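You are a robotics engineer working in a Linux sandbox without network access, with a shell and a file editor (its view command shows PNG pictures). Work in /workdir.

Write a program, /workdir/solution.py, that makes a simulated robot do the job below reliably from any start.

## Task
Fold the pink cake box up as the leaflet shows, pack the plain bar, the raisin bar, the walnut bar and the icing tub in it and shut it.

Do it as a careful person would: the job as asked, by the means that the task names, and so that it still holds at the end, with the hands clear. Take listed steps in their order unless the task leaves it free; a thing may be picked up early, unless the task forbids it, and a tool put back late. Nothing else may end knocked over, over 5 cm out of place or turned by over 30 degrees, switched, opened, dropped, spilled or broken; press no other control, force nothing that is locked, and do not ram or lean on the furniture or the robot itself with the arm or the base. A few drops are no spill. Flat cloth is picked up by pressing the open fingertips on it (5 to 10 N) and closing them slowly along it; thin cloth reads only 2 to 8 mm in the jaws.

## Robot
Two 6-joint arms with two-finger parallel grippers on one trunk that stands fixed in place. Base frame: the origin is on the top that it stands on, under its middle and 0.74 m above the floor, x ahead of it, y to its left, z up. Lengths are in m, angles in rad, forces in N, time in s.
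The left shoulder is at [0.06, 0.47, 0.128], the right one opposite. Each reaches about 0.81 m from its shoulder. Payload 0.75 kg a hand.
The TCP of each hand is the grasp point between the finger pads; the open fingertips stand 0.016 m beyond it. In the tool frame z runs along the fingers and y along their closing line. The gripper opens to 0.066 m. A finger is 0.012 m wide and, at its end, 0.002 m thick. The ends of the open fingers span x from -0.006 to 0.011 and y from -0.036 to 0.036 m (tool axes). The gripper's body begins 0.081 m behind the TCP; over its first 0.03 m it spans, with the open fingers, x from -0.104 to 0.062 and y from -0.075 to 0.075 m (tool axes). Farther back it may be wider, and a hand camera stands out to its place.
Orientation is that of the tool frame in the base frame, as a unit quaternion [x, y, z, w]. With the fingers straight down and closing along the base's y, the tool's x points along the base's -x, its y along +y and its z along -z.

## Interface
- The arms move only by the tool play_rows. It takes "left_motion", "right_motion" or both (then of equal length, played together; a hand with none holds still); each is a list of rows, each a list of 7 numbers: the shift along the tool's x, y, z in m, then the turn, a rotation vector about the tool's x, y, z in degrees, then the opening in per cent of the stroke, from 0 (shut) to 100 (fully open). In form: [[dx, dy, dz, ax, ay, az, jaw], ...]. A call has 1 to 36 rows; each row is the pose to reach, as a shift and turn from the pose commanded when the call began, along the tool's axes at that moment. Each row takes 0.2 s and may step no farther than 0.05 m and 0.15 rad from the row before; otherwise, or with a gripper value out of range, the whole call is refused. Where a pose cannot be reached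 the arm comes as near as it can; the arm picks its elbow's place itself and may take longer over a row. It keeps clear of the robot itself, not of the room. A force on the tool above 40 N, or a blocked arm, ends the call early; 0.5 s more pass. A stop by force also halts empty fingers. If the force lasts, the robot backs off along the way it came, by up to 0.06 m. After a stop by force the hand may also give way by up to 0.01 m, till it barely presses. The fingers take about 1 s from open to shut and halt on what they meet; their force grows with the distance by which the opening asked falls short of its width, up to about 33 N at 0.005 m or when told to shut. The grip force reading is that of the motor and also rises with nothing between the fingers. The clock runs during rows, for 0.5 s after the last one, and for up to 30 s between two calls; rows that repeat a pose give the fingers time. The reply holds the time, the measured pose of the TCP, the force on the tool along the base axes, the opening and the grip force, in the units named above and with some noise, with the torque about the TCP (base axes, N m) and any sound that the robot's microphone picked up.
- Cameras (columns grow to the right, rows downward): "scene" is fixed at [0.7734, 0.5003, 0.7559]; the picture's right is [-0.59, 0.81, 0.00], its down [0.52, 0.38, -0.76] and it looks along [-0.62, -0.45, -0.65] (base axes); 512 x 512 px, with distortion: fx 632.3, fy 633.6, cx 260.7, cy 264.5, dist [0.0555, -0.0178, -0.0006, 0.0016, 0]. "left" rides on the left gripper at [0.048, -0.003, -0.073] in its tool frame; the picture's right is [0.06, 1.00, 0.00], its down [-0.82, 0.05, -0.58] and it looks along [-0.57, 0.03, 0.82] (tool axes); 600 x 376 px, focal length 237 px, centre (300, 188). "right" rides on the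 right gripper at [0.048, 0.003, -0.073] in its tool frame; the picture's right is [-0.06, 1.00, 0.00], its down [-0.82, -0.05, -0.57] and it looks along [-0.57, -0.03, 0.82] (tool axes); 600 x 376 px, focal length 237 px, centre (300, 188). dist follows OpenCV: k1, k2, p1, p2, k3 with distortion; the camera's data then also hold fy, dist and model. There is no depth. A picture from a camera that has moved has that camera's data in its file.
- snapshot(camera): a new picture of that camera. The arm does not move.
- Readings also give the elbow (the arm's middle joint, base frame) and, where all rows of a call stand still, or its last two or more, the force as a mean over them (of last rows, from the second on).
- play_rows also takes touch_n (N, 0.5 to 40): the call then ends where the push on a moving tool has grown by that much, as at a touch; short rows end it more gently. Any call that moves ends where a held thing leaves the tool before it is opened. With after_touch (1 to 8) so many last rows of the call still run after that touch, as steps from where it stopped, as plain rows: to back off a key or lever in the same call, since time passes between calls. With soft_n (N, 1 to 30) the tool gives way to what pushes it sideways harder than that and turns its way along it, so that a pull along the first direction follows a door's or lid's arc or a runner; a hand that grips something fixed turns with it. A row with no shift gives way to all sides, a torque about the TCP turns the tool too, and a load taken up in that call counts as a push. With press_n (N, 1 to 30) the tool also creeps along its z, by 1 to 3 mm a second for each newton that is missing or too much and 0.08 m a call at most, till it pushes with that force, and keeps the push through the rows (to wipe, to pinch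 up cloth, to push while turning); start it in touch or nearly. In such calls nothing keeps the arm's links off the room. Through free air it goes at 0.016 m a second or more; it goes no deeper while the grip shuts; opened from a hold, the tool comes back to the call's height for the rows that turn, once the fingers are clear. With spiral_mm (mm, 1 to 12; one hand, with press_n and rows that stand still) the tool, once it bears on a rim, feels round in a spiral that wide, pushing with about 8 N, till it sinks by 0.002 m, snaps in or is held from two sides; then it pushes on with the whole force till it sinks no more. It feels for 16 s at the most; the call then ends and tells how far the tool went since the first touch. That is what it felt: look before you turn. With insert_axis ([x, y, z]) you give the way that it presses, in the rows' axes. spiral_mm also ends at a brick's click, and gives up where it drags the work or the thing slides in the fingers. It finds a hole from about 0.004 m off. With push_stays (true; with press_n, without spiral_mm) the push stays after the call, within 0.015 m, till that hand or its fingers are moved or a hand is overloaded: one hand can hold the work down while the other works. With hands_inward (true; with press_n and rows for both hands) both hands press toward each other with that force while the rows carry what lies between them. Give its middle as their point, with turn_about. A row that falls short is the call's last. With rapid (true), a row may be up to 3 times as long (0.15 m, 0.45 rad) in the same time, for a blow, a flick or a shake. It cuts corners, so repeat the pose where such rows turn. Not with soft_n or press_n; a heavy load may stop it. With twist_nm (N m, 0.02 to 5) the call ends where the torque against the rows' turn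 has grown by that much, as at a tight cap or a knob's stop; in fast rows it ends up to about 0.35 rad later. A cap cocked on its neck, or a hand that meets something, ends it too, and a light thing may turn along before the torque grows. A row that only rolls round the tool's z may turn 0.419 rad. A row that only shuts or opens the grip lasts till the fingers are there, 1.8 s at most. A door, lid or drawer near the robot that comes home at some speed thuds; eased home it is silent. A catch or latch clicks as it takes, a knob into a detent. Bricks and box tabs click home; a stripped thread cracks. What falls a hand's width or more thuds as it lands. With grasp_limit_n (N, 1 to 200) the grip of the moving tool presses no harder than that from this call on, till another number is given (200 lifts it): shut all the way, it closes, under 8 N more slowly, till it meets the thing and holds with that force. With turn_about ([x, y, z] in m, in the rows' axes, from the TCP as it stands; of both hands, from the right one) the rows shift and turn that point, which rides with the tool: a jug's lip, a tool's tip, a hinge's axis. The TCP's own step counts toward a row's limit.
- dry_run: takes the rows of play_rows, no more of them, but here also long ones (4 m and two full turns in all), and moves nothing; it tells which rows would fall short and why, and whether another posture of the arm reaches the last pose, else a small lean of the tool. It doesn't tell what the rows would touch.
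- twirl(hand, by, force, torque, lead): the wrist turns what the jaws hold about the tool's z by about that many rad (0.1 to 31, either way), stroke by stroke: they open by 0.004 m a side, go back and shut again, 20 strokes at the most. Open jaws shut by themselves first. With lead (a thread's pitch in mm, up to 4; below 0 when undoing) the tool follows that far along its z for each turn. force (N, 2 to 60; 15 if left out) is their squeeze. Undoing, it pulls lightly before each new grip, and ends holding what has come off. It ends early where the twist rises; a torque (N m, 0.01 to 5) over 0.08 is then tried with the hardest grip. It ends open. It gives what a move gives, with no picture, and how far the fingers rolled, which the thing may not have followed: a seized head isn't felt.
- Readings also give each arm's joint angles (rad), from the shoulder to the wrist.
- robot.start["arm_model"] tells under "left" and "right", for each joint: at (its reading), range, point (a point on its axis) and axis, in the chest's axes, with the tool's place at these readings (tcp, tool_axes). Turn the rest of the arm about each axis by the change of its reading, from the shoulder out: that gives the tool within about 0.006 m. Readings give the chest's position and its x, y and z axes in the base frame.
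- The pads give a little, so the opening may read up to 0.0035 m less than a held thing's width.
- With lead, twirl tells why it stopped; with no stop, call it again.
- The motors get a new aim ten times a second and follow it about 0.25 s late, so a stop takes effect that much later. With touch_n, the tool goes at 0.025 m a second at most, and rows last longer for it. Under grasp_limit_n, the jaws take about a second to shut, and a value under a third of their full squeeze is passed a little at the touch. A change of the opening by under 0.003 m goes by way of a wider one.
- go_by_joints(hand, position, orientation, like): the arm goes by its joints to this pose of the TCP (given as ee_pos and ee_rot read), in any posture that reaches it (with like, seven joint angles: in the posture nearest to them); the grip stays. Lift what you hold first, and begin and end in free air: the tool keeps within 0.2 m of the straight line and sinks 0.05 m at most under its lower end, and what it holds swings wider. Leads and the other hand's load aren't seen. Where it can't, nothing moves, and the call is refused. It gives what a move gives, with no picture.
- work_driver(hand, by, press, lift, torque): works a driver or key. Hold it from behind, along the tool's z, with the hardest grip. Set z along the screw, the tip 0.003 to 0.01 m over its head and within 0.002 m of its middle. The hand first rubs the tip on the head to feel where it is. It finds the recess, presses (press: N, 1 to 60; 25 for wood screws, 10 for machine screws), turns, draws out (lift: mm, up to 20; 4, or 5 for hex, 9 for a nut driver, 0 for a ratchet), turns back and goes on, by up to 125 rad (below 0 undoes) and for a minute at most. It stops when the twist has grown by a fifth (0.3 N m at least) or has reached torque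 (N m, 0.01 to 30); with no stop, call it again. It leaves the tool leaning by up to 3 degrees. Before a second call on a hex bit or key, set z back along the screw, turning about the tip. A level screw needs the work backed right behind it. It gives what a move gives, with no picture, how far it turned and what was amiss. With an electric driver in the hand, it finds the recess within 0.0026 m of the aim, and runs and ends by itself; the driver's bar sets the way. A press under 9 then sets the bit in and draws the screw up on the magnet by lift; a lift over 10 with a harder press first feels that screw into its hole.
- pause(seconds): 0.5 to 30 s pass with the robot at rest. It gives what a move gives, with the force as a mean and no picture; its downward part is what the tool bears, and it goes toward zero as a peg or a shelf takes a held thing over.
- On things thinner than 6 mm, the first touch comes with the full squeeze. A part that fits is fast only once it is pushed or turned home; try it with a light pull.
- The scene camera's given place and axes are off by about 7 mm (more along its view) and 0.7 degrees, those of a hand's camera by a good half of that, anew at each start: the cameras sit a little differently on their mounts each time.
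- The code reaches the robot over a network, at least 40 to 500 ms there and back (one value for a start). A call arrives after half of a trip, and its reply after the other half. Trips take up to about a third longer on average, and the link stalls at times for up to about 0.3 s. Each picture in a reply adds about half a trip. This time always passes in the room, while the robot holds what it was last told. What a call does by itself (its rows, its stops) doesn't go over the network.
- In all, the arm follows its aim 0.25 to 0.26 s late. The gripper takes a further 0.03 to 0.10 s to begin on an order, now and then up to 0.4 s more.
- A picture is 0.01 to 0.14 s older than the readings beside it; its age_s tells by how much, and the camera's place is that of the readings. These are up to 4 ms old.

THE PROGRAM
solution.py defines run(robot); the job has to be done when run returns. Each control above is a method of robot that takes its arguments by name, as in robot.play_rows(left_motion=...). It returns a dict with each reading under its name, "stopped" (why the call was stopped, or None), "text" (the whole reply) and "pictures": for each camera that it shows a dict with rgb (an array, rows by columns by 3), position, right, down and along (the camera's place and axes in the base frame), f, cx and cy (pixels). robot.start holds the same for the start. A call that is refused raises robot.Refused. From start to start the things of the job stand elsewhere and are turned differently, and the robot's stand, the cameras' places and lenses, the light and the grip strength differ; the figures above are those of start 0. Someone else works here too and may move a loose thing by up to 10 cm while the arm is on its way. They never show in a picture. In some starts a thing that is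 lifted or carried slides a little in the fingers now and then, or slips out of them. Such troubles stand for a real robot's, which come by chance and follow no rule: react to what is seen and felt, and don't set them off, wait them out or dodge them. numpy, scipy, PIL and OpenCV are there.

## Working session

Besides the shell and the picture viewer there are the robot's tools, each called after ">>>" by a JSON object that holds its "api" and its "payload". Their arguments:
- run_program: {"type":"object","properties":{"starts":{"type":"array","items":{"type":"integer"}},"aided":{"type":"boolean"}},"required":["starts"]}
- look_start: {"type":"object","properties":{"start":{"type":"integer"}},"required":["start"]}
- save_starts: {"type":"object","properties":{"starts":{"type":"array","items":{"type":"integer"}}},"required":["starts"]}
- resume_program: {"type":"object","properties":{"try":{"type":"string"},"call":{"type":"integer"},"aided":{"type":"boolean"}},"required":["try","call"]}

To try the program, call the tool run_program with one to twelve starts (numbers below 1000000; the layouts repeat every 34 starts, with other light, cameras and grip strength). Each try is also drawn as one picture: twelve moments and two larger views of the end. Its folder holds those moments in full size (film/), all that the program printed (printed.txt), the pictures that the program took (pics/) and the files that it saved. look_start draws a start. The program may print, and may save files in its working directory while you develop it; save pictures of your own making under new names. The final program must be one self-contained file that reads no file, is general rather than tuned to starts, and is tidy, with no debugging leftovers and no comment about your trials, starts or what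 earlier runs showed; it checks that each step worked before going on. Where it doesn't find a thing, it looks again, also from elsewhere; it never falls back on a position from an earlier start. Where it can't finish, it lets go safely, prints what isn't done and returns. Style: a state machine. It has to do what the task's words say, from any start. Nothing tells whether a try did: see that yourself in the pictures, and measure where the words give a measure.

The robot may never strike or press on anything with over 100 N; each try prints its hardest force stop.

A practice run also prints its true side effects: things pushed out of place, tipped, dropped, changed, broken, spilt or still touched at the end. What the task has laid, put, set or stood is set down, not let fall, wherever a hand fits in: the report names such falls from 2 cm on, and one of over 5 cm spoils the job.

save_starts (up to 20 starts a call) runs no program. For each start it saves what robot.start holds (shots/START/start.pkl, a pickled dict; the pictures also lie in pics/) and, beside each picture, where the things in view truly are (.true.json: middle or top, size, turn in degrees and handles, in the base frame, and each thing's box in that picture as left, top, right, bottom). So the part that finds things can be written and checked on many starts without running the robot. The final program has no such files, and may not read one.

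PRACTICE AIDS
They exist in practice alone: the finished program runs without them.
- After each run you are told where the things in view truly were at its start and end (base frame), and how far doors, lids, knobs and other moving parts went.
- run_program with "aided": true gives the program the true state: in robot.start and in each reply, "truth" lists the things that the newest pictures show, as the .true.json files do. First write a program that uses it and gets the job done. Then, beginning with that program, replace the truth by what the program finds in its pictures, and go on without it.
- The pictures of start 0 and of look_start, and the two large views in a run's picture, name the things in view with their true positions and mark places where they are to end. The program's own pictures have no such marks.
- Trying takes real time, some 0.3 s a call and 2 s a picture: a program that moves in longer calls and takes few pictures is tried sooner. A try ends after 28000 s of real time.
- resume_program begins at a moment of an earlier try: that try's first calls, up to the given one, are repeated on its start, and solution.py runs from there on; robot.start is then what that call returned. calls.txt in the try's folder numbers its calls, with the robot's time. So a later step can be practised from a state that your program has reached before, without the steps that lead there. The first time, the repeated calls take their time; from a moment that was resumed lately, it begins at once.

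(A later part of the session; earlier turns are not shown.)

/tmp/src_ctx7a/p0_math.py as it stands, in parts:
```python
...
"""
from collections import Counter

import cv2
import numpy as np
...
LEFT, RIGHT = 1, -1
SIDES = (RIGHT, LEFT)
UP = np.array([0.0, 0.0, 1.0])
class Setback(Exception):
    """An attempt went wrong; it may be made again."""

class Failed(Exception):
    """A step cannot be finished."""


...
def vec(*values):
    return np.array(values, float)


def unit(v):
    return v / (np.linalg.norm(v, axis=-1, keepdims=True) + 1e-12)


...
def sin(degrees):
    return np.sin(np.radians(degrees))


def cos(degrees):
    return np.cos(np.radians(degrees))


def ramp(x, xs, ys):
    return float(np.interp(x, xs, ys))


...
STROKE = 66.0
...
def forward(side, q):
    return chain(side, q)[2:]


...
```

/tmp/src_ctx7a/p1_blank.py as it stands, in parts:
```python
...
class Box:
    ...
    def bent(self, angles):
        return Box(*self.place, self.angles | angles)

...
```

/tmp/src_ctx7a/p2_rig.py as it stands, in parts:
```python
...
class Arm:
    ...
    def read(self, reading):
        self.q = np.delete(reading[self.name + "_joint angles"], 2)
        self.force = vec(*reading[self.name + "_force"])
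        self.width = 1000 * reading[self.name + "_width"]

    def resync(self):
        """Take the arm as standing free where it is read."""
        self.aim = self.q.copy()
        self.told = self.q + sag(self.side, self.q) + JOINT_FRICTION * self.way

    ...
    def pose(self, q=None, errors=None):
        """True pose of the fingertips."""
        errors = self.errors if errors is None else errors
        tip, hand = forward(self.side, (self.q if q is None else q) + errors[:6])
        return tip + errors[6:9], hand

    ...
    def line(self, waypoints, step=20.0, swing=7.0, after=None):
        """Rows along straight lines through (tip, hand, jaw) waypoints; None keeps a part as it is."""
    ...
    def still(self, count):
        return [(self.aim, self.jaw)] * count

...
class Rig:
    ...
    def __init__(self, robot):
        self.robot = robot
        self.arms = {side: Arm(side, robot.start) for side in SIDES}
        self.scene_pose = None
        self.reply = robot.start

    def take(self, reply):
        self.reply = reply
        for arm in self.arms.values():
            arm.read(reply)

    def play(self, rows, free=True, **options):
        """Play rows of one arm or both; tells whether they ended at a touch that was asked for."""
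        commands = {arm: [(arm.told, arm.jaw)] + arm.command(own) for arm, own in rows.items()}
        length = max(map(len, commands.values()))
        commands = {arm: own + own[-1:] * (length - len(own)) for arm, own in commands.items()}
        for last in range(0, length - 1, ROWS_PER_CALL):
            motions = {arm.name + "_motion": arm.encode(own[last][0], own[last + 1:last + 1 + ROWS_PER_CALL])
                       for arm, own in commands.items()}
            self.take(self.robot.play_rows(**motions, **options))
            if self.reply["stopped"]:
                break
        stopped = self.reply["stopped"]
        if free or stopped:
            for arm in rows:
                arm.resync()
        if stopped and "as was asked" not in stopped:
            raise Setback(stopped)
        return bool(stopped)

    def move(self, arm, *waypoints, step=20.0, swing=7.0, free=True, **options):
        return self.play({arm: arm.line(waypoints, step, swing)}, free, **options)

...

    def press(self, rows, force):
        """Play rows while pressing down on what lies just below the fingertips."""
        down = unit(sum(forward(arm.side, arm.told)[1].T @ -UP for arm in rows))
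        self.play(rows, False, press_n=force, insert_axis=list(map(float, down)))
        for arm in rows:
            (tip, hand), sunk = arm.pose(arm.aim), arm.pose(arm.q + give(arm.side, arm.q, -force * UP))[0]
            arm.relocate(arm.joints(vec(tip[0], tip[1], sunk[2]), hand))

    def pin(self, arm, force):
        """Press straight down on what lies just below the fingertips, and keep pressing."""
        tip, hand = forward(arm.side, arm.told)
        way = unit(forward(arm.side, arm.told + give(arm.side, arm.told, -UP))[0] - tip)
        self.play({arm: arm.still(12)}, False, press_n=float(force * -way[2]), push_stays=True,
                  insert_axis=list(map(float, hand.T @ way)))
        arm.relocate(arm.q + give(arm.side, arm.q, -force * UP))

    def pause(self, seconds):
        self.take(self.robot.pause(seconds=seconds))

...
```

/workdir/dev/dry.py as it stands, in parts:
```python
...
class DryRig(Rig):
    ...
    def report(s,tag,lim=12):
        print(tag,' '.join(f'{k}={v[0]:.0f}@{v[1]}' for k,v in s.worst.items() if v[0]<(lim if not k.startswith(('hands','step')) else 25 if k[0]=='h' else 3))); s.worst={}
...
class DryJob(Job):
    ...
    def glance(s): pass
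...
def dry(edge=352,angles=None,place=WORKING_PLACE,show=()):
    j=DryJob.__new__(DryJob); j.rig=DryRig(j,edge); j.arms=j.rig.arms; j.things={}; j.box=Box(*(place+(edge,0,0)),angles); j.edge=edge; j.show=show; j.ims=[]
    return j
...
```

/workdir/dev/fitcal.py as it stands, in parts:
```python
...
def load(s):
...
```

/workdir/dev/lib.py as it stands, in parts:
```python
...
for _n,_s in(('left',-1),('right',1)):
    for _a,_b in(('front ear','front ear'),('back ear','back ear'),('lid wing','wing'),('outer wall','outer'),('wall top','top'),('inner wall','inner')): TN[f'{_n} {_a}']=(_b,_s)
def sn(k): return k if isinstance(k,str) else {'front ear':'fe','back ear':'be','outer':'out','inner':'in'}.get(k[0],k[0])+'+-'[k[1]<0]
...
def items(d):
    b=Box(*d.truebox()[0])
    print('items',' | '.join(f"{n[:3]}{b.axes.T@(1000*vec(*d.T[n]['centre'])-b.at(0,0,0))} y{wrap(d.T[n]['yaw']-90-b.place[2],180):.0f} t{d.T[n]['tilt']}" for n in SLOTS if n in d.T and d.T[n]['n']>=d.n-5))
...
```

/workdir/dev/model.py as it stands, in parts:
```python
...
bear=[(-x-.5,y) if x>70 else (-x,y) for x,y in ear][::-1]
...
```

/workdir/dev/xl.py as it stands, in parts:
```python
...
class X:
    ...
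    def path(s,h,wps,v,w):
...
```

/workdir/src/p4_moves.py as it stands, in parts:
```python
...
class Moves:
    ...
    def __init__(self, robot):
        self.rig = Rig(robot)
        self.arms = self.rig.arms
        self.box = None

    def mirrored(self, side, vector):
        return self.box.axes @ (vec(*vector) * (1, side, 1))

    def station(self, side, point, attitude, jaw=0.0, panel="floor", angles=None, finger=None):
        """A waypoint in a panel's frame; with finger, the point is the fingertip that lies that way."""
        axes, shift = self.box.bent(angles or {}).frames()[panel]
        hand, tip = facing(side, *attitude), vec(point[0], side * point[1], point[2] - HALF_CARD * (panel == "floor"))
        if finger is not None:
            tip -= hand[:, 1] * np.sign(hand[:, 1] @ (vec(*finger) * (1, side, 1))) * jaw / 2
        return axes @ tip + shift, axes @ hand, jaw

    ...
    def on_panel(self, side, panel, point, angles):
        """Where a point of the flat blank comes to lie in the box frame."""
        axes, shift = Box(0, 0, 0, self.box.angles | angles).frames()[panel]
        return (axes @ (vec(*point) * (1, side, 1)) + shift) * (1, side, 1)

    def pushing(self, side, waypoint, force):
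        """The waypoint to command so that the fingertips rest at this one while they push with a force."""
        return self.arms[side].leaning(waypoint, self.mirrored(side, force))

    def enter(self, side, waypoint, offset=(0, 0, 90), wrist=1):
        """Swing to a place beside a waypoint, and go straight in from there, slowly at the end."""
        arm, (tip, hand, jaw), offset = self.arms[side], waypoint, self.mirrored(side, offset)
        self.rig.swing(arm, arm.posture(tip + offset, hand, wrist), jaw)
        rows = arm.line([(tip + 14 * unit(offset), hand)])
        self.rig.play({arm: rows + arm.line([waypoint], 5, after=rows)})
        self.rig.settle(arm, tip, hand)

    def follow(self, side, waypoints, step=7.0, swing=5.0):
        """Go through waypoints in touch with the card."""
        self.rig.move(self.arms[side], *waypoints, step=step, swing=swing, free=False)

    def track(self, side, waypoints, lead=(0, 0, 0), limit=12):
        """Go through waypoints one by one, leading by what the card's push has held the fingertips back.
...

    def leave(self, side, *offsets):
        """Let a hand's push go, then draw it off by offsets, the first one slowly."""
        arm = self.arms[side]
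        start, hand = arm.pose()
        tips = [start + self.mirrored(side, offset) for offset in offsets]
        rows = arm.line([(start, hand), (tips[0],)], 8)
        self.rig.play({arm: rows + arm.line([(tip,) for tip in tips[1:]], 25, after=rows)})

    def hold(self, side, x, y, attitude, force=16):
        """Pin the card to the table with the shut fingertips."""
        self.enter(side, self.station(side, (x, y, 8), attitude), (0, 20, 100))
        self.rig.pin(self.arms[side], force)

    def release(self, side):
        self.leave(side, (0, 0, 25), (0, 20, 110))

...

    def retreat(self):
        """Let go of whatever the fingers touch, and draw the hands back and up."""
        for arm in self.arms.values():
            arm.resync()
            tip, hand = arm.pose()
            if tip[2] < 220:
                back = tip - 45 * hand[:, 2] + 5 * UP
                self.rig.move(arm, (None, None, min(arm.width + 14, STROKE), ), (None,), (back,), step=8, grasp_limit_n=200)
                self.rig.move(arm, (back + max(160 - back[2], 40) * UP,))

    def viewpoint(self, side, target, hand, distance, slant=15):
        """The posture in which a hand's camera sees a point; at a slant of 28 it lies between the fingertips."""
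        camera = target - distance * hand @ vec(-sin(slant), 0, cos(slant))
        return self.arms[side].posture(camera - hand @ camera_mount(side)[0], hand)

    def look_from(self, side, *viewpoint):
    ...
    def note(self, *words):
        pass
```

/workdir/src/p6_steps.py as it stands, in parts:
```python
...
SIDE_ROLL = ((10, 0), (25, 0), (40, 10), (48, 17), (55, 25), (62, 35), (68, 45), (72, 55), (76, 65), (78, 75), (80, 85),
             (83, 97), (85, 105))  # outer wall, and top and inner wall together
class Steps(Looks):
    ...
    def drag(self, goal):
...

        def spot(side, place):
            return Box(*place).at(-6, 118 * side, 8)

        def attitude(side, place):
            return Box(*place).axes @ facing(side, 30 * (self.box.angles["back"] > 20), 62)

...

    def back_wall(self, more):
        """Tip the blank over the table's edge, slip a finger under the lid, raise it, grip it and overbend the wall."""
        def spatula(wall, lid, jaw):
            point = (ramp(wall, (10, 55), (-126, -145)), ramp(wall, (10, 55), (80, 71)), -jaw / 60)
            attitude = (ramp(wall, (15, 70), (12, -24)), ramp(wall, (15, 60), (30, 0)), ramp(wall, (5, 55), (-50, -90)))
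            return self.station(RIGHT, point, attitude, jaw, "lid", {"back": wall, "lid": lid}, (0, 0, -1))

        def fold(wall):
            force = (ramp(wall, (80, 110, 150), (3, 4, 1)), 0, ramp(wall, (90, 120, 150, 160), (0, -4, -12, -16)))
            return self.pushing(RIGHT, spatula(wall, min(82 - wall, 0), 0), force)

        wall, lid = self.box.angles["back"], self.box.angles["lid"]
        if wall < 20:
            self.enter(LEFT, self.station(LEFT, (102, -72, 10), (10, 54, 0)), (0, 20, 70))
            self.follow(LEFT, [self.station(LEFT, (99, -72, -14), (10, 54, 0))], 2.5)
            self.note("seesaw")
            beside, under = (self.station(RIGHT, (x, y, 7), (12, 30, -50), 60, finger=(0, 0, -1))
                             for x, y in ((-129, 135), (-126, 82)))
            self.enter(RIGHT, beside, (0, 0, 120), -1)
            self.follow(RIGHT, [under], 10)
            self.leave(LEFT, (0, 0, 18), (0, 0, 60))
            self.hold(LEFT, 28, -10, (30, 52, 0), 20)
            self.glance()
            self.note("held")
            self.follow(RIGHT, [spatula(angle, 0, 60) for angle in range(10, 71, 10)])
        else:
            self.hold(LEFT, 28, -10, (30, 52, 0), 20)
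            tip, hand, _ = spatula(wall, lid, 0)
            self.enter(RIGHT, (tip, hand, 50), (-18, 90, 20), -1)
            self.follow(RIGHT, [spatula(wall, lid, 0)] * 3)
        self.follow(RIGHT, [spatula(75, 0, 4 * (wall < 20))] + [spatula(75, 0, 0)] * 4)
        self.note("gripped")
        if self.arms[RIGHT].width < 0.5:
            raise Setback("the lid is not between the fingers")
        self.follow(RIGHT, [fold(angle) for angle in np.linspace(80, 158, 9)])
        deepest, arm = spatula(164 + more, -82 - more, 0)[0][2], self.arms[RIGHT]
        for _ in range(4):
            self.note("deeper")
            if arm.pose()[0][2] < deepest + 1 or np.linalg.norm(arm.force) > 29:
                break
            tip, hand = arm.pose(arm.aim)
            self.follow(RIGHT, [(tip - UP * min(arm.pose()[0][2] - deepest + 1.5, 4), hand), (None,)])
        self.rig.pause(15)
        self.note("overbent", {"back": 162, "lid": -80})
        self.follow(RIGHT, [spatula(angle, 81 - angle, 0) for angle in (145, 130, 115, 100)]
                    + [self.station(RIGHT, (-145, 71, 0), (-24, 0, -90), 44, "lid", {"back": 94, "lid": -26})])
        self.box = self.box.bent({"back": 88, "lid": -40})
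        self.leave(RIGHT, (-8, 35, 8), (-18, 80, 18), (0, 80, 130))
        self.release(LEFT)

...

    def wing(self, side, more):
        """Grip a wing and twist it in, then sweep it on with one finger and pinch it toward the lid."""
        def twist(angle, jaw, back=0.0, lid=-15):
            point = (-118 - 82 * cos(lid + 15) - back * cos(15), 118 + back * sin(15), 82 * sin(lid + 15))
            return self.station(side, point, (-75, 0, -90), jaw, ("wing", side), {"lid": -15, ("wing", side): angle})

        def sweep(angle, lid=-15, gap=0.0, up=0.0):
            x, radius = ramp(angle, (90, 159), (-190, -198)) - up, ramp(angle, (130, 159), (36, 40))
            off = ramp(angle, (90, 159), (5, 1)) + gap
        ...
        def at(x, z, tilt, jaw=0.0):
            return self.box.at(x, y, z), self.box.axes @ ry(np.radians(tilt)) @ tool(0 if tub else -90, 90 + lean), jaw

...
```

```bash
cd /workdir; cat > /tmp/pins.py <<'E'
import sys; sys.path.insert(0,'/workdir/dev')
from lib import *
for k in (3,2,8,17,26,31):
    L=pickle.load(open(f'/workdir/runs/044_start{k}/log.pkl','rb')); out=[]
    run=[]
    for n,name,r,cams,tb,err,_,_ in L:
        if not tb or name=='snapshot': continue
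        hit=None
        for side in SIDES:
            arm=Arm(side,r); arm.errors=err[side]; p=Box(*tb[0]).own(arm.pose()[0])
            if p[2]<6 and arm.width<2 and abs(p[1])<70 and abs(p[0])<50: hit=(np.linalg.norm(arm.force),p[2])
        if hit: run.append(hit)
        elif run:
            a=np.array(run); out.append(f'{a[0,0]:.0f}/{a[:,0].max():.0f}/{a[-1,0]:.0f}z{a[0,1]:.0f}'); run=[]
    print(k,' '.join(out))
E
python /tmp/pins.py; python - <<'E'
import pickle
L=pickle.load(open('/workdir/runs/044_start3/log.pkl','rb'))
for e in L:
    if e[0]==455: print(e[2])
E
```

```text
3 20/22/21z5 3/3/3z5 7/17/17z5 2/2/1z6 17/17/16z4 17/19/18z5 2/5/5z6 16/17/16z-0 15/17/16z-1 2/2/1z6 18/20/19z5 16/18/17z-0 17/18/18z-0 16/18/16z0 5/5/5z4 16/18/17z1 1/1/1z6 17/17/15z-0 1/5/5z4 17/18/17z2
2 22/23/23z6 4/4/4z6 15/17/17z6 16/16/16z6 16/18/16z5 17/19/16z5 3/3/3z6 16/17/16z5 18/18/17z6 1/3/3z6 16/18/18z6 18/18/16z5 17/17/17z6
8 21/23/22z5 5/5/5z5 16/17/16z6 4/4/4z5 15/19/17z4 16/21/20z4 20/23/17z6 3/3/2z6 17/17/17z5 18/19/18z5 4/4/3z5 15/17/16z-0 3/3/3z4 17/17/17z-0 1/1/1z5 17/18/17z1 16/18/16z-0 4/4/4z5 2/2/2z5 15/17/16z0 16/19/18z2 18/19/18z1 16/19/19z1
17 21/21/21z5 17/17/17z5 2/2/2z6 4/4/4z6 15/17/17z4 3/3/3z5 16/19/16z5 17/17/16z5 17/18/17z5 17/18/18z4 18/21/18z5
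26 21/21/21z5 20/24/24z5 5/5/5z5 16/16/16z5 15/17/16z5 2/4/4z5 16/18/1z5 1/1/1z6 2/21/17z6 16/16/16z5 17/23/21z6 18/18/17z5 16/20/20z6 16/18/18z6 3/3/3z5 16/18/18z1 3/3/3z4 4/17/1z5 16/17/2z1 6/6/6z6 16/18/17z1 18/18/17z5
31 20/20/20z5 22/24/21z5 15/17/15z5 16/18/15z4 17/17/17z6 16/17/17z0 16/17/17z0 3/3/1z5 15/17/17z0 4/4/4z4 16/17/16z1
{'stopped': None, 'clock': 938.9, 'left_ee_pos': [0.2939, 0.4236, 0.3065], 'left_ee_rot': [0.098, 0.993, -0.006, 0.072], 'left_force': [1.3, -0.3, 0.7], 'left_mean force': [1.38, -0.17, 1.27], 'left_torque': [-0.06, 0.06, 0.0], 'left_width': 0.0656, 'left_grip_force': 0.1, 'left_joint angles': [0.197, -0.457, 0.0, 1.758, 0.0, 1.698, -0.002], 'left_elbow': [-0.0147, 0.4822, 0.4217], 'right_ee_pos': [0.3145, -0.1331, 0.0232], 'right_ee_rot': [-0.063, 0.959, 0.275, -0.012], 'right_force': [2.4, 3.6, 15.6], 'right_mean force': [1.81, 1.85, 11.89], 'right_still pressing with': 13.8, 'right_torque': [-0.71, 0.29, 0.12], 'right_width': 0.0, 'right_grip_force': 25.4, 'right_joint angles': [0.716, 0.269, 0.0, 2.07, 0.829, 0.632, -0.058], 'right_elbow': [0.166, -0.3778, 0.4019], "right joints allow a turn about the tool's z of": [3.142, -2.967], 'chest position': [0.0, -0.0001, 0.128], 'chest axes': [[1.0, 0.0, 0.0002], [0.0, 1.0, -0.0001], [-0.0002, 0.0001, 1.0]], 'heard': 'click, click'}
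```

```bash
cd /workdir; cp -r src /tmp/src_ctx8a; python - <<'E'
import re
def sub(path,old,new,count=1):
    s=open(path).read(); assert old in s,(path,old); open(path,'w').write(s.replace(old,new,count))
sub('src/p0_math.py','from collections import Counter\n','from collections import Counter\nfrom contextlib import contextmanager\n')
sub('src/p0_math.py','class Failed(Exception):','class Stopped(Setback):\n    """The robot ended a move early."""\n\n\nclass Failed(Exception):')
sub('src/p2_rig.py','''        self.reply = robot.start

    def take(self, reply):
        self.reply = reply
''','''        self.reply = robot.start
        self.clicks = 0

    def take(self, reply):
        self.reply = reply
        self.clicks += str(reply.get("heard")).count("click")
''')
sub('src/p2_rig.py','''            for arm in rows:
                arm.resync()
        if stopped and "as was asked" not in stopped:
            raise Setback(stopped)
        return bool(stopped)
''','''            for arm in rows:
                arm.resync()
        if stopped:
            raise Stopped(stopped)
''')
sub('src/p2_rig.py','''"""Play rows of one arm or both; tells whether they ended at a touch that was asked for."""''','''"""Play rows of one arm or both; free tells that the hands end touching nothing."""''')
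sub('src/p2_rig.py','        return self.play({arm: arm.line(waypoints, step, swing)}, free, **options)','        self.play({arm: arm.line(waypoints, step, swing)}, free, **options)')
sub('src/p2_rig.py','''    def press(self, rows, force):
        """Play rows while pressing down on what lies just below the fingertips."""
        down = unit(sum(forward(arm.side, arm.told)[1].T @ -UP for arm in rows))
        self.play(rows, False, press_n=force, insert_axis=list(map(float, down)))''','''    def press(self, rows, force):
        """Play rows while pressing down on what lies just below the fingertips."""
        down = unit(sum(forward(arm.side, arm.told)[1].T @ -UP for arm in rows))
        self.play(rows, False, press_n=force, insert_axis=list(map(float, down)))''')
sub('src/p4_moves.py','''        self.box = None

''','''        self.box = None
        self.holder = None

''')
sub('src/p4_moves.py','''    def leave(self, side, *offsets):''','''    def bear(self, side, goal, way):
        """Push on one way in small steps, till the fingertips are level with a goal or the force is great."""
        arm, way = self.arms[side], self.mirrored(side, way)
        for _ in range(5):
            wanting = (goal - arm.pose()[0]) @ way
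            if wanting < 0.8 or np.linalg.norm(arm.force) > 27:
                break
            tip, hand = arm.pose(arm.aim)
            self.follow(side, [(tip + way * min(wanting + 0.5, 4), hand), (None,)])

    @contextmanager
    def straining(self):
        """A stop inside only ends the push early; the holding hand, which it has eased, presses anew."""
        try:
            yield
        except Stopped:
            self.rig.pin(*self.holder)

    def leave(self, side, *offsets):''')
sub('src/p4_moves.py','''    def hold(self, side, x, y, attitude, force=16):
        """Pin the card to the table with the shut fingertips."""
        self.enter(side, self.station(side, (x, y, 8), attitude), (0, 20, 100))
        self.rig.pin(self.arms[side], force)

    def release(self, side):
''','''    def hold(self, side, x, y, attitude, force=24):
        """Pin the card to the table with the shut fingertips."""
        self.enter(side, self.station(side, (x, y, 8), attitude), (0, 20, 100))
        self.rig.pin(self.arms[side], force)
        self.holder = self.arms[side], force

    def release(self, side):
        self.holder = None
''')
s=open('src/p4_moves.py').read()
a=s.index('    def retreat(self):'); b=s.index('    def viewpoint(')
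s=s[:a]+'''    def retreat(self):
        """Let go of whatever the fingers touch and draw the hands back and up, the holding hand last."""
        holder, self.holder = self.holder, None
        if holder:
            self.rig.pin(*holder)
        for arm in sorted(self.arms.values(), key=lambda arm: bool(holder) and arm is holder[0]):
            tip, hand = arm.pose()
            if holder and arm is holder[0]:
                self.release(arm.side)
            elif tip[2] < 220:
                back = tip - 45 * hand[:, 2] + 5 * UP
                self.rig.move(arm, (tip, hand, min(arm.width + 14, STROKE)), (None,), (back,), step=8, grasp_limit_n=200)
                self.rig.move(arm, (back + max(160 - back[2], 40) * UP,))

'''+s[b:]
open('src/p4_moves.py','w').write(s)

s=open('src/p6_steps.py').read()
a=s.index('    def back_wall(self, more):'); b=s.index('    def wing(self, side, more):')
s=s[:a]+'''    def back_wall(self, more):
        """Tip the blank over the table's edge, slip a finger under the lid, raise it, grip it and overbend the wall."""
        def spatula(wall, lid, jaw):
            point = (ramp(wall, (10, 55), (-126, -145)), ramp(wall, (10, 55), (80, 71)), -jaw / 60)
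            attitude = (ramp(wall, (15, 70), (12, self.slant)), ramp(wall, (15, 60), (30, 0)), ramp(wall, (5, 55), (-50, -90)))
            return self.station(RIGHT, point, attitude, jaw, "lid", {"back": wall, "lid": lid}, (0, 0, -1))

        def fold(wall):
            force = vec(sin(wall), 0, cos(wall)) * ramp(wall, (80, 110, 150), (3.5, 5.5, 8))
            return self.pushing(RIGHT, spatula(wall, min(82 - wall, 0), 0), force)

        wall, lid = self.box.angles["back"], self.box.angles["lid"]
        if wall < 20:
            self.enter(LEFT, self.station(LEFT, (102, -72, 10), (10, 54, 0)), (0, 20, 70))
            tipped = self.station(LEFT, (99, -72, -16), (10, 54, 0))
            self.follow(LEFT, [tipped], 2.5)
            self.bear(LEFT, tipped[0], -UP)
            self.note("seesaw")
            beside, under = (self.station(RIGHT, (x, y, 10.5 + more), (12, 30, -50), 60, finger=(0, 0, -1))
                             for x, y in ((-129, 135), (-126, 82)))
            self.enter(RIGHT, beside, (0, 0, 120), -1)
            self.follow(RIGHT, [under], 10)
            self.leave(LEFT, (0, 0, 18), (0, 0, 60))
            self.hold(LEFT, 24, 5, (30, 52, 0), 26)
            self.glance()
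            self.note("held")
            self.follow(RIGHT, [spatula(angle, 0, 60) for angle in range(20, 71, 10)])
        else:
            self.hold(LEFT, 24, 5, (30, 52, 0), 26)
            tip, hand, _ = spatula(wall, lid, 0)
            self.enter(RIGHT, (tip, hand, 50), (-18, 90, 20), -1)
            self.follow(RIGHT, [spatula(wall, lid, 0)] * 3)
        self.follow(RIGHT, [spatula(75, 0, 4 * (wall < 20))] + [spatula(75, 0, 0)] * 4)
        self.note("gripped")
        if self.arms[RIGHT].width < 0.5:
            raise Setback("the lid is not between the fingers")
        with self.straining():
            self.follow(RIGHT, [fold(angle) for angle in np.linspace(80, 148, 8)])
            self.bear(RIGHT, spatula(159, -77, 0)[0], -UP)
            self.rig.pause(16 + 6 * more)
        self.note("overbent", {"back": 157, "lid": -75})
        self.follow(RIGHT, [spatula(angle, 81 - angle, 0) for angle in (145, 130, 115, 100)]
                    + [self.station(RIGHT, (-145, 71, 0), (self.slant, 0, -90), 44, "lid", {"back": 94, "lid": -26})])
        self.box = self.box.bent({"back": 84, "lid": -40})
        self.leave(RIGHT, (-8, 35, 8), (-18, 80, 18), (0, 80, 130))
        self.release(LEFT)

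    slant = -24

    def front_wall(self, deepest):
        """Come up under the front wall where it hangs over the edge, and push it over."""
        def push(angle):
            radius = ramp(angle, (10, 90), (52, 44))
            gap = ramp(angle, (90, 140), (5, 1.5))
            point = (61 + radius * cos(angle) + gap * sin(angle), 15, 1 + radius * sin(angle) - gap * cos(angle))
            return self.station(RIGHT, point, (45, ramp(angle, (90, 160), (40, 55)), 0))

        self.hold(LEFT, -18, 55, (15, 54, 0))
        self.enter(RIGHT, self.station(RIGHT, (135, 15, -18), (45, 40, 0)))
        self.follow(RIGHT, [self.station(RIGHT, (114, 15, -14), (45, 40, 0))] + [push(a) for a in range(15, 76, 15)])
        with self.straining():
            self.track(RIGHT, [push(angle) for angle in (90, 105, 120, 133, 143)], limit=16)
            self.bear(RIGHT, push(deepest)[0], (-sin(deepest), 0, cos(deepest)))
            self.rig.pause(15)
        self.note("overbent", {"front": 152})
        self.follow(RIGHT, [push(a) for a in range(140, 79, -15)])
        self.box = self.box.bent({"front": 89, ("front ear", LEFT): -18, ("front ear", RIGHT): -18})
        self.leave(RIGHT, (15, 10, 10), (30, 30, 80))
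        self.release(LEFT)

    def ears(self, side, walls, deepest):
        """Sweep each ear round with one finger while the other keeps its wall upright."""
        def meet(angle):
            overlap = ramp(angle, (-45, 0), (24, 12))
            x = 62.5 - 56.5 * sin(angle) + overlap * (0.42 + sin(heading)) + 35 * cos(self.box.angles[wall])
            return self.station(side, (end * x, 93.5 + 56.5 * cos(angle) - overlap, 22), (heading, 33, 0))

        def sweep(angle, outside=None):
            radius = ramp(angle, (0, 90, 150), (44, 38, 32))
            x, y = 61 - radius * sin(angle) + 3 * max(cos(angle), 0), 93.5 + radius * cos(angle) + 3 * sin(angle)
            outside = outside or ramp(angle, (15, 75, 110 + heading, 140 + heading / 2), (55, 84, 84, 64))
            jaw = (outside - x) * cos(heading) + max(93.5 - y, 0) * sin(heading)
            return self.station(side, (end * x, y, 22), (heading, 33, 0), np.clip(jaw, 0, STROKE), finger=(-end, 0, 0))

        self.hold(-side, -8, 25, (20, 62, 0), 26)
        for wall in walls:
            end, heading = (1, 0) if wall == "front" else (-1, self.headings[side])
            start = min(self.box.angles[wall + " ear", side], 0) - 14
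            self.enter(side, meet(start), (0, 55, 45))
            self.follow(side, [meet(angle) for angle in np.linspace(start, 0, 4)[1:]]
                        + [sweep(angle) for angle in range(15, 121, 15)], 10)
            lead = self.track(side, [sweep(min(angle, deepest)) for angle in (130, 140, 148, deepest, deepest)])
            self.rig.pause(2)
            self.note("swept")
            self.track(side, [sweep(138, 59), sweep(130, 56), sweep(130, 55)], lead * 0.5)
            self.note("squared")
            self.follow(side, [sweep(120, 62), sweep(105, 66), sweep(90, 72)], 12)
            self.box = self.box.bent({(wall + " ear", side): 87})
            self.leave(side, (0, 30, 5), (0, 50, 75))
        self.release(-side)

    headings = {LEFT: 8, RIGHT: 16}

    def side_wall(self, side):
        """Come up under the inner wall's overhanging corner, roll it over the ears and pinch it to the outer wall."""
        def roll(outer, fold):
            angles = {("outer", side): outer, ("top", side): fold / 2, ("inner", side): fold / 2}
            x, radius = ramp(outer, (15, 65), (49, 0)), ramp(fold, (0, 70, 105, 150), (45, 43, 40, 46))
            point = self.on_panel(side, ("inner", side), (x, 157.7 + radius, -3), angles)
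            attitude = (ramp(outer, (15, 65), (15, 0)), ramp(outer + fold, (30, 180, 240), (40, 66, 87)), 90)
            outside = ramp(fold, (85, 97, 120, 170), (116, 104, 101, 98))
            jaw = min((outside - point[1]) / sin(attitude[1]), 60) if fold >= 85 else ramp(fold, (20, 55), (0, 60))
            return self.station(side, point, attitude, max(jaw, 0) * (outer > 50), finger=(0, -1, 0))

        def prop(outer):
            point = (0, 96 + 40 * cos(outer) + 4 * sin(outer), 40 * sin(outer) - 4 * cos(outer))
            return self.station(side, point, (0, ramp(outer, (40, 88), (26, 50)), 90), STROKE, finger=(0, 1, 0))

        def astride(jaw):
            return self.station(side, (0, 93, 13), (0, 87, 90), jaw)

        arm, angles = self.arms[side], self.box.angles
        outer, fold = angles["outer", side], angles["top", side] + angles["inner", side]
        self.hold(-side, -8, 25, (10, 63, 90))
        if outer + fold < 45:
            self.enter(side, self.station(side, (51, 232, -20), (15, 40, 90)))
            self.follow(side, [self.station(side, (50, 205, -18), (15, 40, 90))] + [roll(*a) for a in SIDE_ROLL[:3]])
            path = SIDE_ROLL[3:]
        else:
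            self.enter(side, prop(min(outer, 80) - 14), (0, 60, 35))
            self.track(side, [prop(angle) for angle in np.linspace(min(outer, 80), 88, 4)])
            self.note("propped", {("outer", side): 85})
            path = SIDE_ROLL[-2:]
        lead = self.track(side, [roll(*stage) for stage in path])
        self.note("level", {("outer", side): 85, ("top", side): 52, ("inner", side): 52})
        for _ in range(3):
            lead = self.track(side, [roll(*stage) for stage in ((86, 115), (87, 130), (88, 145), (89, 160))], lead)
            with self.straining():
                self.follow(side, [astride(14), astride(0), astride(0), astride(0)])
            self.note("pinched", {("outer", side): 90, ("top", side): 75, ("inner", side): 105})
            if arm.width < 8.5:
                break
            self.follow(side, [roll(89, 160), roll(87, 135), roll(86, 115)])
            lead = (0, 0, 0)
        with self.straining():
            self.rig.play({arm: arm.still(2)}, False, grasp_limit_n=self.squeeze)
            self.rig.pin(arm, 24)
        self.note("pulled down")
        self.rig.move(arm, (*arm.pose(), 30), (None,), grasp_limit_n=200)
        self.note("open")
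        self.leave(side, (0, 0, 52), (0, 50, 110))
        self.release(-side)

    squeeze = 12

    def latch(self, side):
        """Press on a rolled wall's ridge, so that its tabs click into the floor."""
        self.enter(side, self.station(side, (-8, 90, 66), (0, 88, 0), 20), (0, 10, 60))
        self.rig.pin(self.arms[side], 26)
        self.note("pressed")
        self.release(side)

'''+s[b:]
s=s.replace('''        def spot(side, place):
            return Box(*place).at(-6, 118 * side, 8)
''','''        def spot(side, place):
            y = next((y for y in range(118, 20, -14)
                      if all(Box(*end).at(-6, y * side, 0)[0] < self.edge - 15 for end in (start, goal))), 20)
            return Box(*place).at(-6, y * side, 8)
''')
open('src/p6_steps.py','w').write(s)
sub('dev/dry.py',"j.things={};","j.things={}; j.holder=None;")
E
cat > dev/t.py <<'E'
from dry import *
for edge in (305,352):
  for h in (0,8,16,22):
    for s in SIDES:
      j=dry(edge,{'back':83,'lid':-43,'front':90,('back ear',1):-30,('back ear',-1):-22})
      j.headings={1:h,-1:h}; j.hold=lambda *a:None; j.release=lambda *a:None; print('##',edge,h,s)
      j.note=lambda *a:None
      j.ears(s,['back'],154); j.rig.report('')
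E
cd dev; python t.py 2>&1 | cut -c1-260
```

```text
## 305 0 -1
 r.SELF=-30@2 r.q2=9@2 r.f-/be-=1@13 r.q5=11@2 r.rail/wing-=1@6 r.f+/back=8@13 r.f+/be-=8@13
## 305 0 1
 l.cam/items=10@3 l.f+/be+=1@13 l.rail/wing+=1@7 l.f-/back=8@13 l.f-/be+=8@13
## 305 8 -1
 r.SELF=-25@1 r.f-/be-=1@13 r.rail/wing-=6@7 r.f+/back=11@13 r.f+/be-=10@13
## 305 8 1
 l.cam/items=10@3 l.f+/be+=1@13 l.rail/wing+=6@7 l.f-/back=11@13 l.f-/be+=10@13
## 305 16 -1
 r.SELF=-21@1 r.f-/be-=1@13
## 305 16 1
 l.cam/items=10@3 l.f+/be+=1@13
## 305 22 -1
 r.SELF=-14@1 r.f-/be-=0@2 r.rail/fe-=5@11
## 305 22 1
 l.cam/items=10@3 l.f+/be+=1@13 l.rail/fe+=5@11
## 352 0 -1
 r.SELF=2@1 r.f-/be-=1@13 r.rail/wing-=1@6 r.f+/back=8@13 r.f+/be-=8@13
## 352 0 1
 l.cam/items=10@3 l.f+/be+=1@13 l.rail/wing+=1@8 l.f-/back=8@13 l.f-/be+=8@13
## 352 8 -1
 r.SELF=7@1 r.f-/be-=1@13 r.rail/wing-=6@7 r.f+/back=11@13 r.f+/be-=10@13
## 352 8 1
 l.cam/items=10@3 l.f+/be+=1@13 l.rail/wing+=6@8 l.f-/back=11@13 l.f-/be+=10@13
## 352 16 -1
 r.f-/be-=1@13
## 352 16 1
 l.cam/items=10@3 l.f+/be+=1@13
## 352 22 -1
 r.f-/be-=0@2 r.rail/fe-=5@11
## 352 22 1
 l.cam/items=10@3 l.f+/be+=1@13 l.rail/fe+=5@11
```

```bash
cd /workdir; cat > dev/t.py <<'E'
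from dry import *
def T(edge,e,h,pitch,off,ov=None):
    j=dry(edge,{'back':83,'lid':-43,'front':90,('back ear',1):e,('back ear',-1):e,('front ear',-1):88}); s=-1
    a=e-14; overlap=ov or ramp(a,(-45,0),(24,12)); x=62.5-56.5*sin(a)+overlap*(.42+sin(h))+35*cos(83)
    w=j.station(s,(-x,93.5+56.5*cos(a)-overlap,22),(h,pitch,0)); j.enter(s,w,off); j.rig.report(f'{edge} e{e} h{h} p{pitch} {off}',10)
for e in(-22,-35):
  for h in (16,24,32):
    for pitch in (33,):
      for off in((0,55,45),(0,35,40),(15,40,50),(-10,30,60),(0,25,25)): T(305,e,h,pitch,off)
E
cd dev; python t.py 2>&1 | cut -c1-200
```

```text
305 e-22 h16 p33 (0, 55, 45) r.SELF=-21@1 r.f-/be-=2@2
305 e-22 h16 p33 (0, 35, 40) r.SELF=-5@1 r.f-/be-=2@2
305 e-22 h16 p33 (15, 40, 50) r.SELF=1@1 r.f-/be-=2@2
305 e-22 h16 p33 (-10, 30, 60) r.SELF=-6@1 r.f-/be-=2@2
305 e-22 h16 p33 (0, 25, 25) r.SELF=3@1 r.f-/be-=2@2
305 e-22 h24 p33 (0, 55, 45) r.SELF=-11@1 r.f-/be-=1@2
305 e-22 h24 p33 (0, 35, 40) r.SELF=2@1 r.f-/be-=1@2
305 e-22 h24 p33 (15, 40, 50) r.f-/be-=1@2
305 e-22 h24 p33 (-10, 30, 60) r.SELF=-0@1 r.f-/be-=1@2
305 e-22 h24 p33 (0, 25, 25) r.SELF=10@1 r.f-/be-=1@2
305 e-22 h32 p33 (0, 55, 45) r.SELF=2@1 r.f-/be-=1@2
305 e-22 h32 p33 (0, 35, 40) r.f-/be-=1@2
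305 e-22 h32 p33 (15, 40, 50) r.f-/be-=0@2
305 e-22 h32 p33 (-10, 30, 60) r.f-/be-=1@2
305 e-22 h32 p33 (0, 25, 25) r.f-/be-=1@2
305 e-35 h16 p33 (0, 55, 45) r.SELF=-19@1 r.f-/be-=1@2
305 e-35 h16 p33 (0, 35, 40) r.SELF=-2@1 r.f+/wing-=5@1 r.f-/wing-=5@1 r.f-/be-=1@2
305 e-35 h16 p33 (15, 40, 50) r.SELF=2@1 r.f-/be-=1@2
305 e-35 h16 p33 (-10, 30, 60) r.SELF=-1@1 r.f+/wing-=3@1 r.f-/wing-=1@1 r.f-/be-=1@2
305 e-35 h16 p33 (0, 25, 25) r.SELF=7@1 r.f+/wing-=1@1 r.f-/wing-=1@1 r.f-/be-=1@2
305 e-35 h24 p33 (0, 55, 45) r.SELF=-12@1 r.f-/be-=1@2
305 e-35 h24 p33 (0, 35, 40) r.SELF=4@1 r.f+/wing-=9@1 r.f-/wing-=8@1 r.f-/be-=1@2
305 e-35 h24 p33 (15, 40, 50) r.SELF=9@1 r.f-/be-=1@2
305 e-35 h24 p33 (-10, 30, 60) r.SELF=2@1 r.f+/wing-=6@1 r.f-/wing-=3@1 r.f-/be-=1@2
305 e-35 h24 p33 (0, 25, 25) r.f+/wing-=2@1 r.f-/wing-=1@1 r.f-/be-=1@2
305 e-35 h32 p33 (0, 55, 45) r.SELF=-1@1 r.f-/be-=1@2 r.f-/wing-=7@2
305 e-35 h32 p33 (0, 35, 40) r.f-/wing-=7@2 r.f-/be-=1@2
305 e-35 h32 p33 (15, 40, 50) r.f-/wing-=7@2 r.f-/be-=1@2
305 e-35 h32 p33 (-10, 30, 60) r.f+/wing-=6@1 r.f-/wing-=4@2 r.f-/be-=1@2
305 e-35 h32 p33 (0, 25, 25) r.f+/wing-=7@1 r.f-/wing-=6@1 r.f-/be-=1@2
```

```bash
cd /workdir; python - <<'E'
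s=open('src/p6_steps.py').read()
a=s.index('    def ears(self, side, walls, deepest):'); b=s.index('    def side_wall(self, side):')
s=s[:a]+'''    def ears(self, side, walls, deepest):
        """Sweep each ear round with one finger while the other keeps its wall upright."""
        def meet(angle, gap=0.0):
            heading, overlap = 24 * (end < 0), ramp(angle, (-40, 0), (19, 11))
            x = 62.5 + gap - 56.5 * sin(angle) + overlap * (0.52 + heading / 50) + 35 * cos(self.box.angles[wall])
            return self.station(side, (end * x, 93.5 + 56.5 * cos(angle) - overlap, 22), (heading, 33, 0))

        def sweep(angle, outside=None):
            heading, radius = ramp(angle, (0, 90), (24, 14)) * (end < 0), ramp(angle, (0, 90, 150), (44, 38, 32))
            x, y = 61 - radius * sin(angle) + 3 * max(cos(angle), 0), 93.5 + radius * cos(angle) + 3 * sin(angle)
            outside = outside or ramp(angle, (15, 75, 110 + heading, 140 + heading / 2), (55, 84, 84, 64))
            jaw = (outside - x) * cos(heading) + max(93.5 - y, 0) * sin(heading)
            return self.station(side, (end * x, y, 22), (heading, 33, 0), np.clip(jaw, 0, STROKE), finger=(-end, 0, 0))

        self.hold(-side, -8, 25, (20, 62, 0), 26)
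        for wall in walls:
            end, start = 1 if wall == "front" else -1, min(self.box.angles[wall + " ear", side], 0)
            self.enter(side, meet(start, 13), (12, 38, 50))
            self.follow(side, [meet(angle) for angle in np.linspace(start, 0, 4)]
                        + [sweep(angle) for angle in range(15, 121, 15)], 10)
            lead = self.track(side, [sweep(min(angle, deepest)) for angle in (130, 140, 148, deepest, deepest)])
            self.rig.pause(2)
            self.note("swept")
            self.track(side, [sweep(138, 59), sweep(130, 56), sweep(130, 55)], lead * 0.5)
            self.note("squared")
            self.follow(side, [sweep(120, 62), sweep(105, 66), sweep(90, 72)], 12)
            self.box = self.box.bent({(wall + " ear", side): 87})
            self.leave(side, (0, 30, 5), (10, 50, 75))
        self.release(-side)

'''+s[b:]
open('src/p6_steps.py','w').write(s)
E
cat > dev/t.py <<'E'
from dry import *
for edge in (305,352):
  for e in (-15,-30,-40):
    for s in SIDES:
      j=dry(edge,{'back':83,'lid':-43,'front':90,**{(w+' ear',k):e for w in('back','front') for k in SIDES}})
      print('##',edge,e,s); j.note=lambda *a:None
      E=j.enter
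      def enter(*a): j.rig.worst={k:v for k,v in j.rig.worst.items() if '/be' not in k and '/fe' not in k or '.f' not in k}; j.rig.report('  -',10); E(*a); j.rig.report('  enter',10)
      j.enter=enter
      j.ears(s,['front','back'],154); j.rig.report('  end',10)
E
cd dev; python t.py 2>&1 | grep -vE "^  (-|enter) *$" | cut -c1-200
```

```text
## 305 -15 -1
  enter r.f+/fe-=10@4
  enter r.SELF=7@16 r.f-/be-=6@17
  end r.f-/be-=1@28
## 305 -15 1
  enter l.f-/fe+=10@4
  enter l.f+/be+=6@17
  end l.f+/be+=1@28
## 305 -30 -1
  enter r.SELF=-1@16 r.f-/be-=7@17
  end r.f-/be-=1@28
## 305 -30 1
  enter l.f+/be+=7@17
  end l.f+/be+=1@28
## 305 -40 -1
  enter r.SELF=-4@16 r.f-/be-=7@17
  end r.f-/be-=1@28
## 305 -40 1
  enter l.f+/be+=7@17
  end l.f+/be+=1@28
## 352 -15 -1
  enter r.f+/fe-=10@4
  enter r.f-/be-=6@17
  end r.f-/be-=1@28
## 352 -15 1
  enter l.f-/fe+=10@4
  enter l.f+/be+=6@17
  end l.f+/be+=1@28
## 352 -30 -1
  enter r.f-/be-=7@17
  end r.f-/be-=1@28
## 352 -30 1
  enter l.f+/be+=7@17
  end l.f+/be+=1@28
## 352 -40 -1
  enter r.f-/be-=7@17
  end r.f-/be-=1@28
## 352 -40 1
  enter l.f+/be+=7@17
  end l.f+/be+=1@28
```

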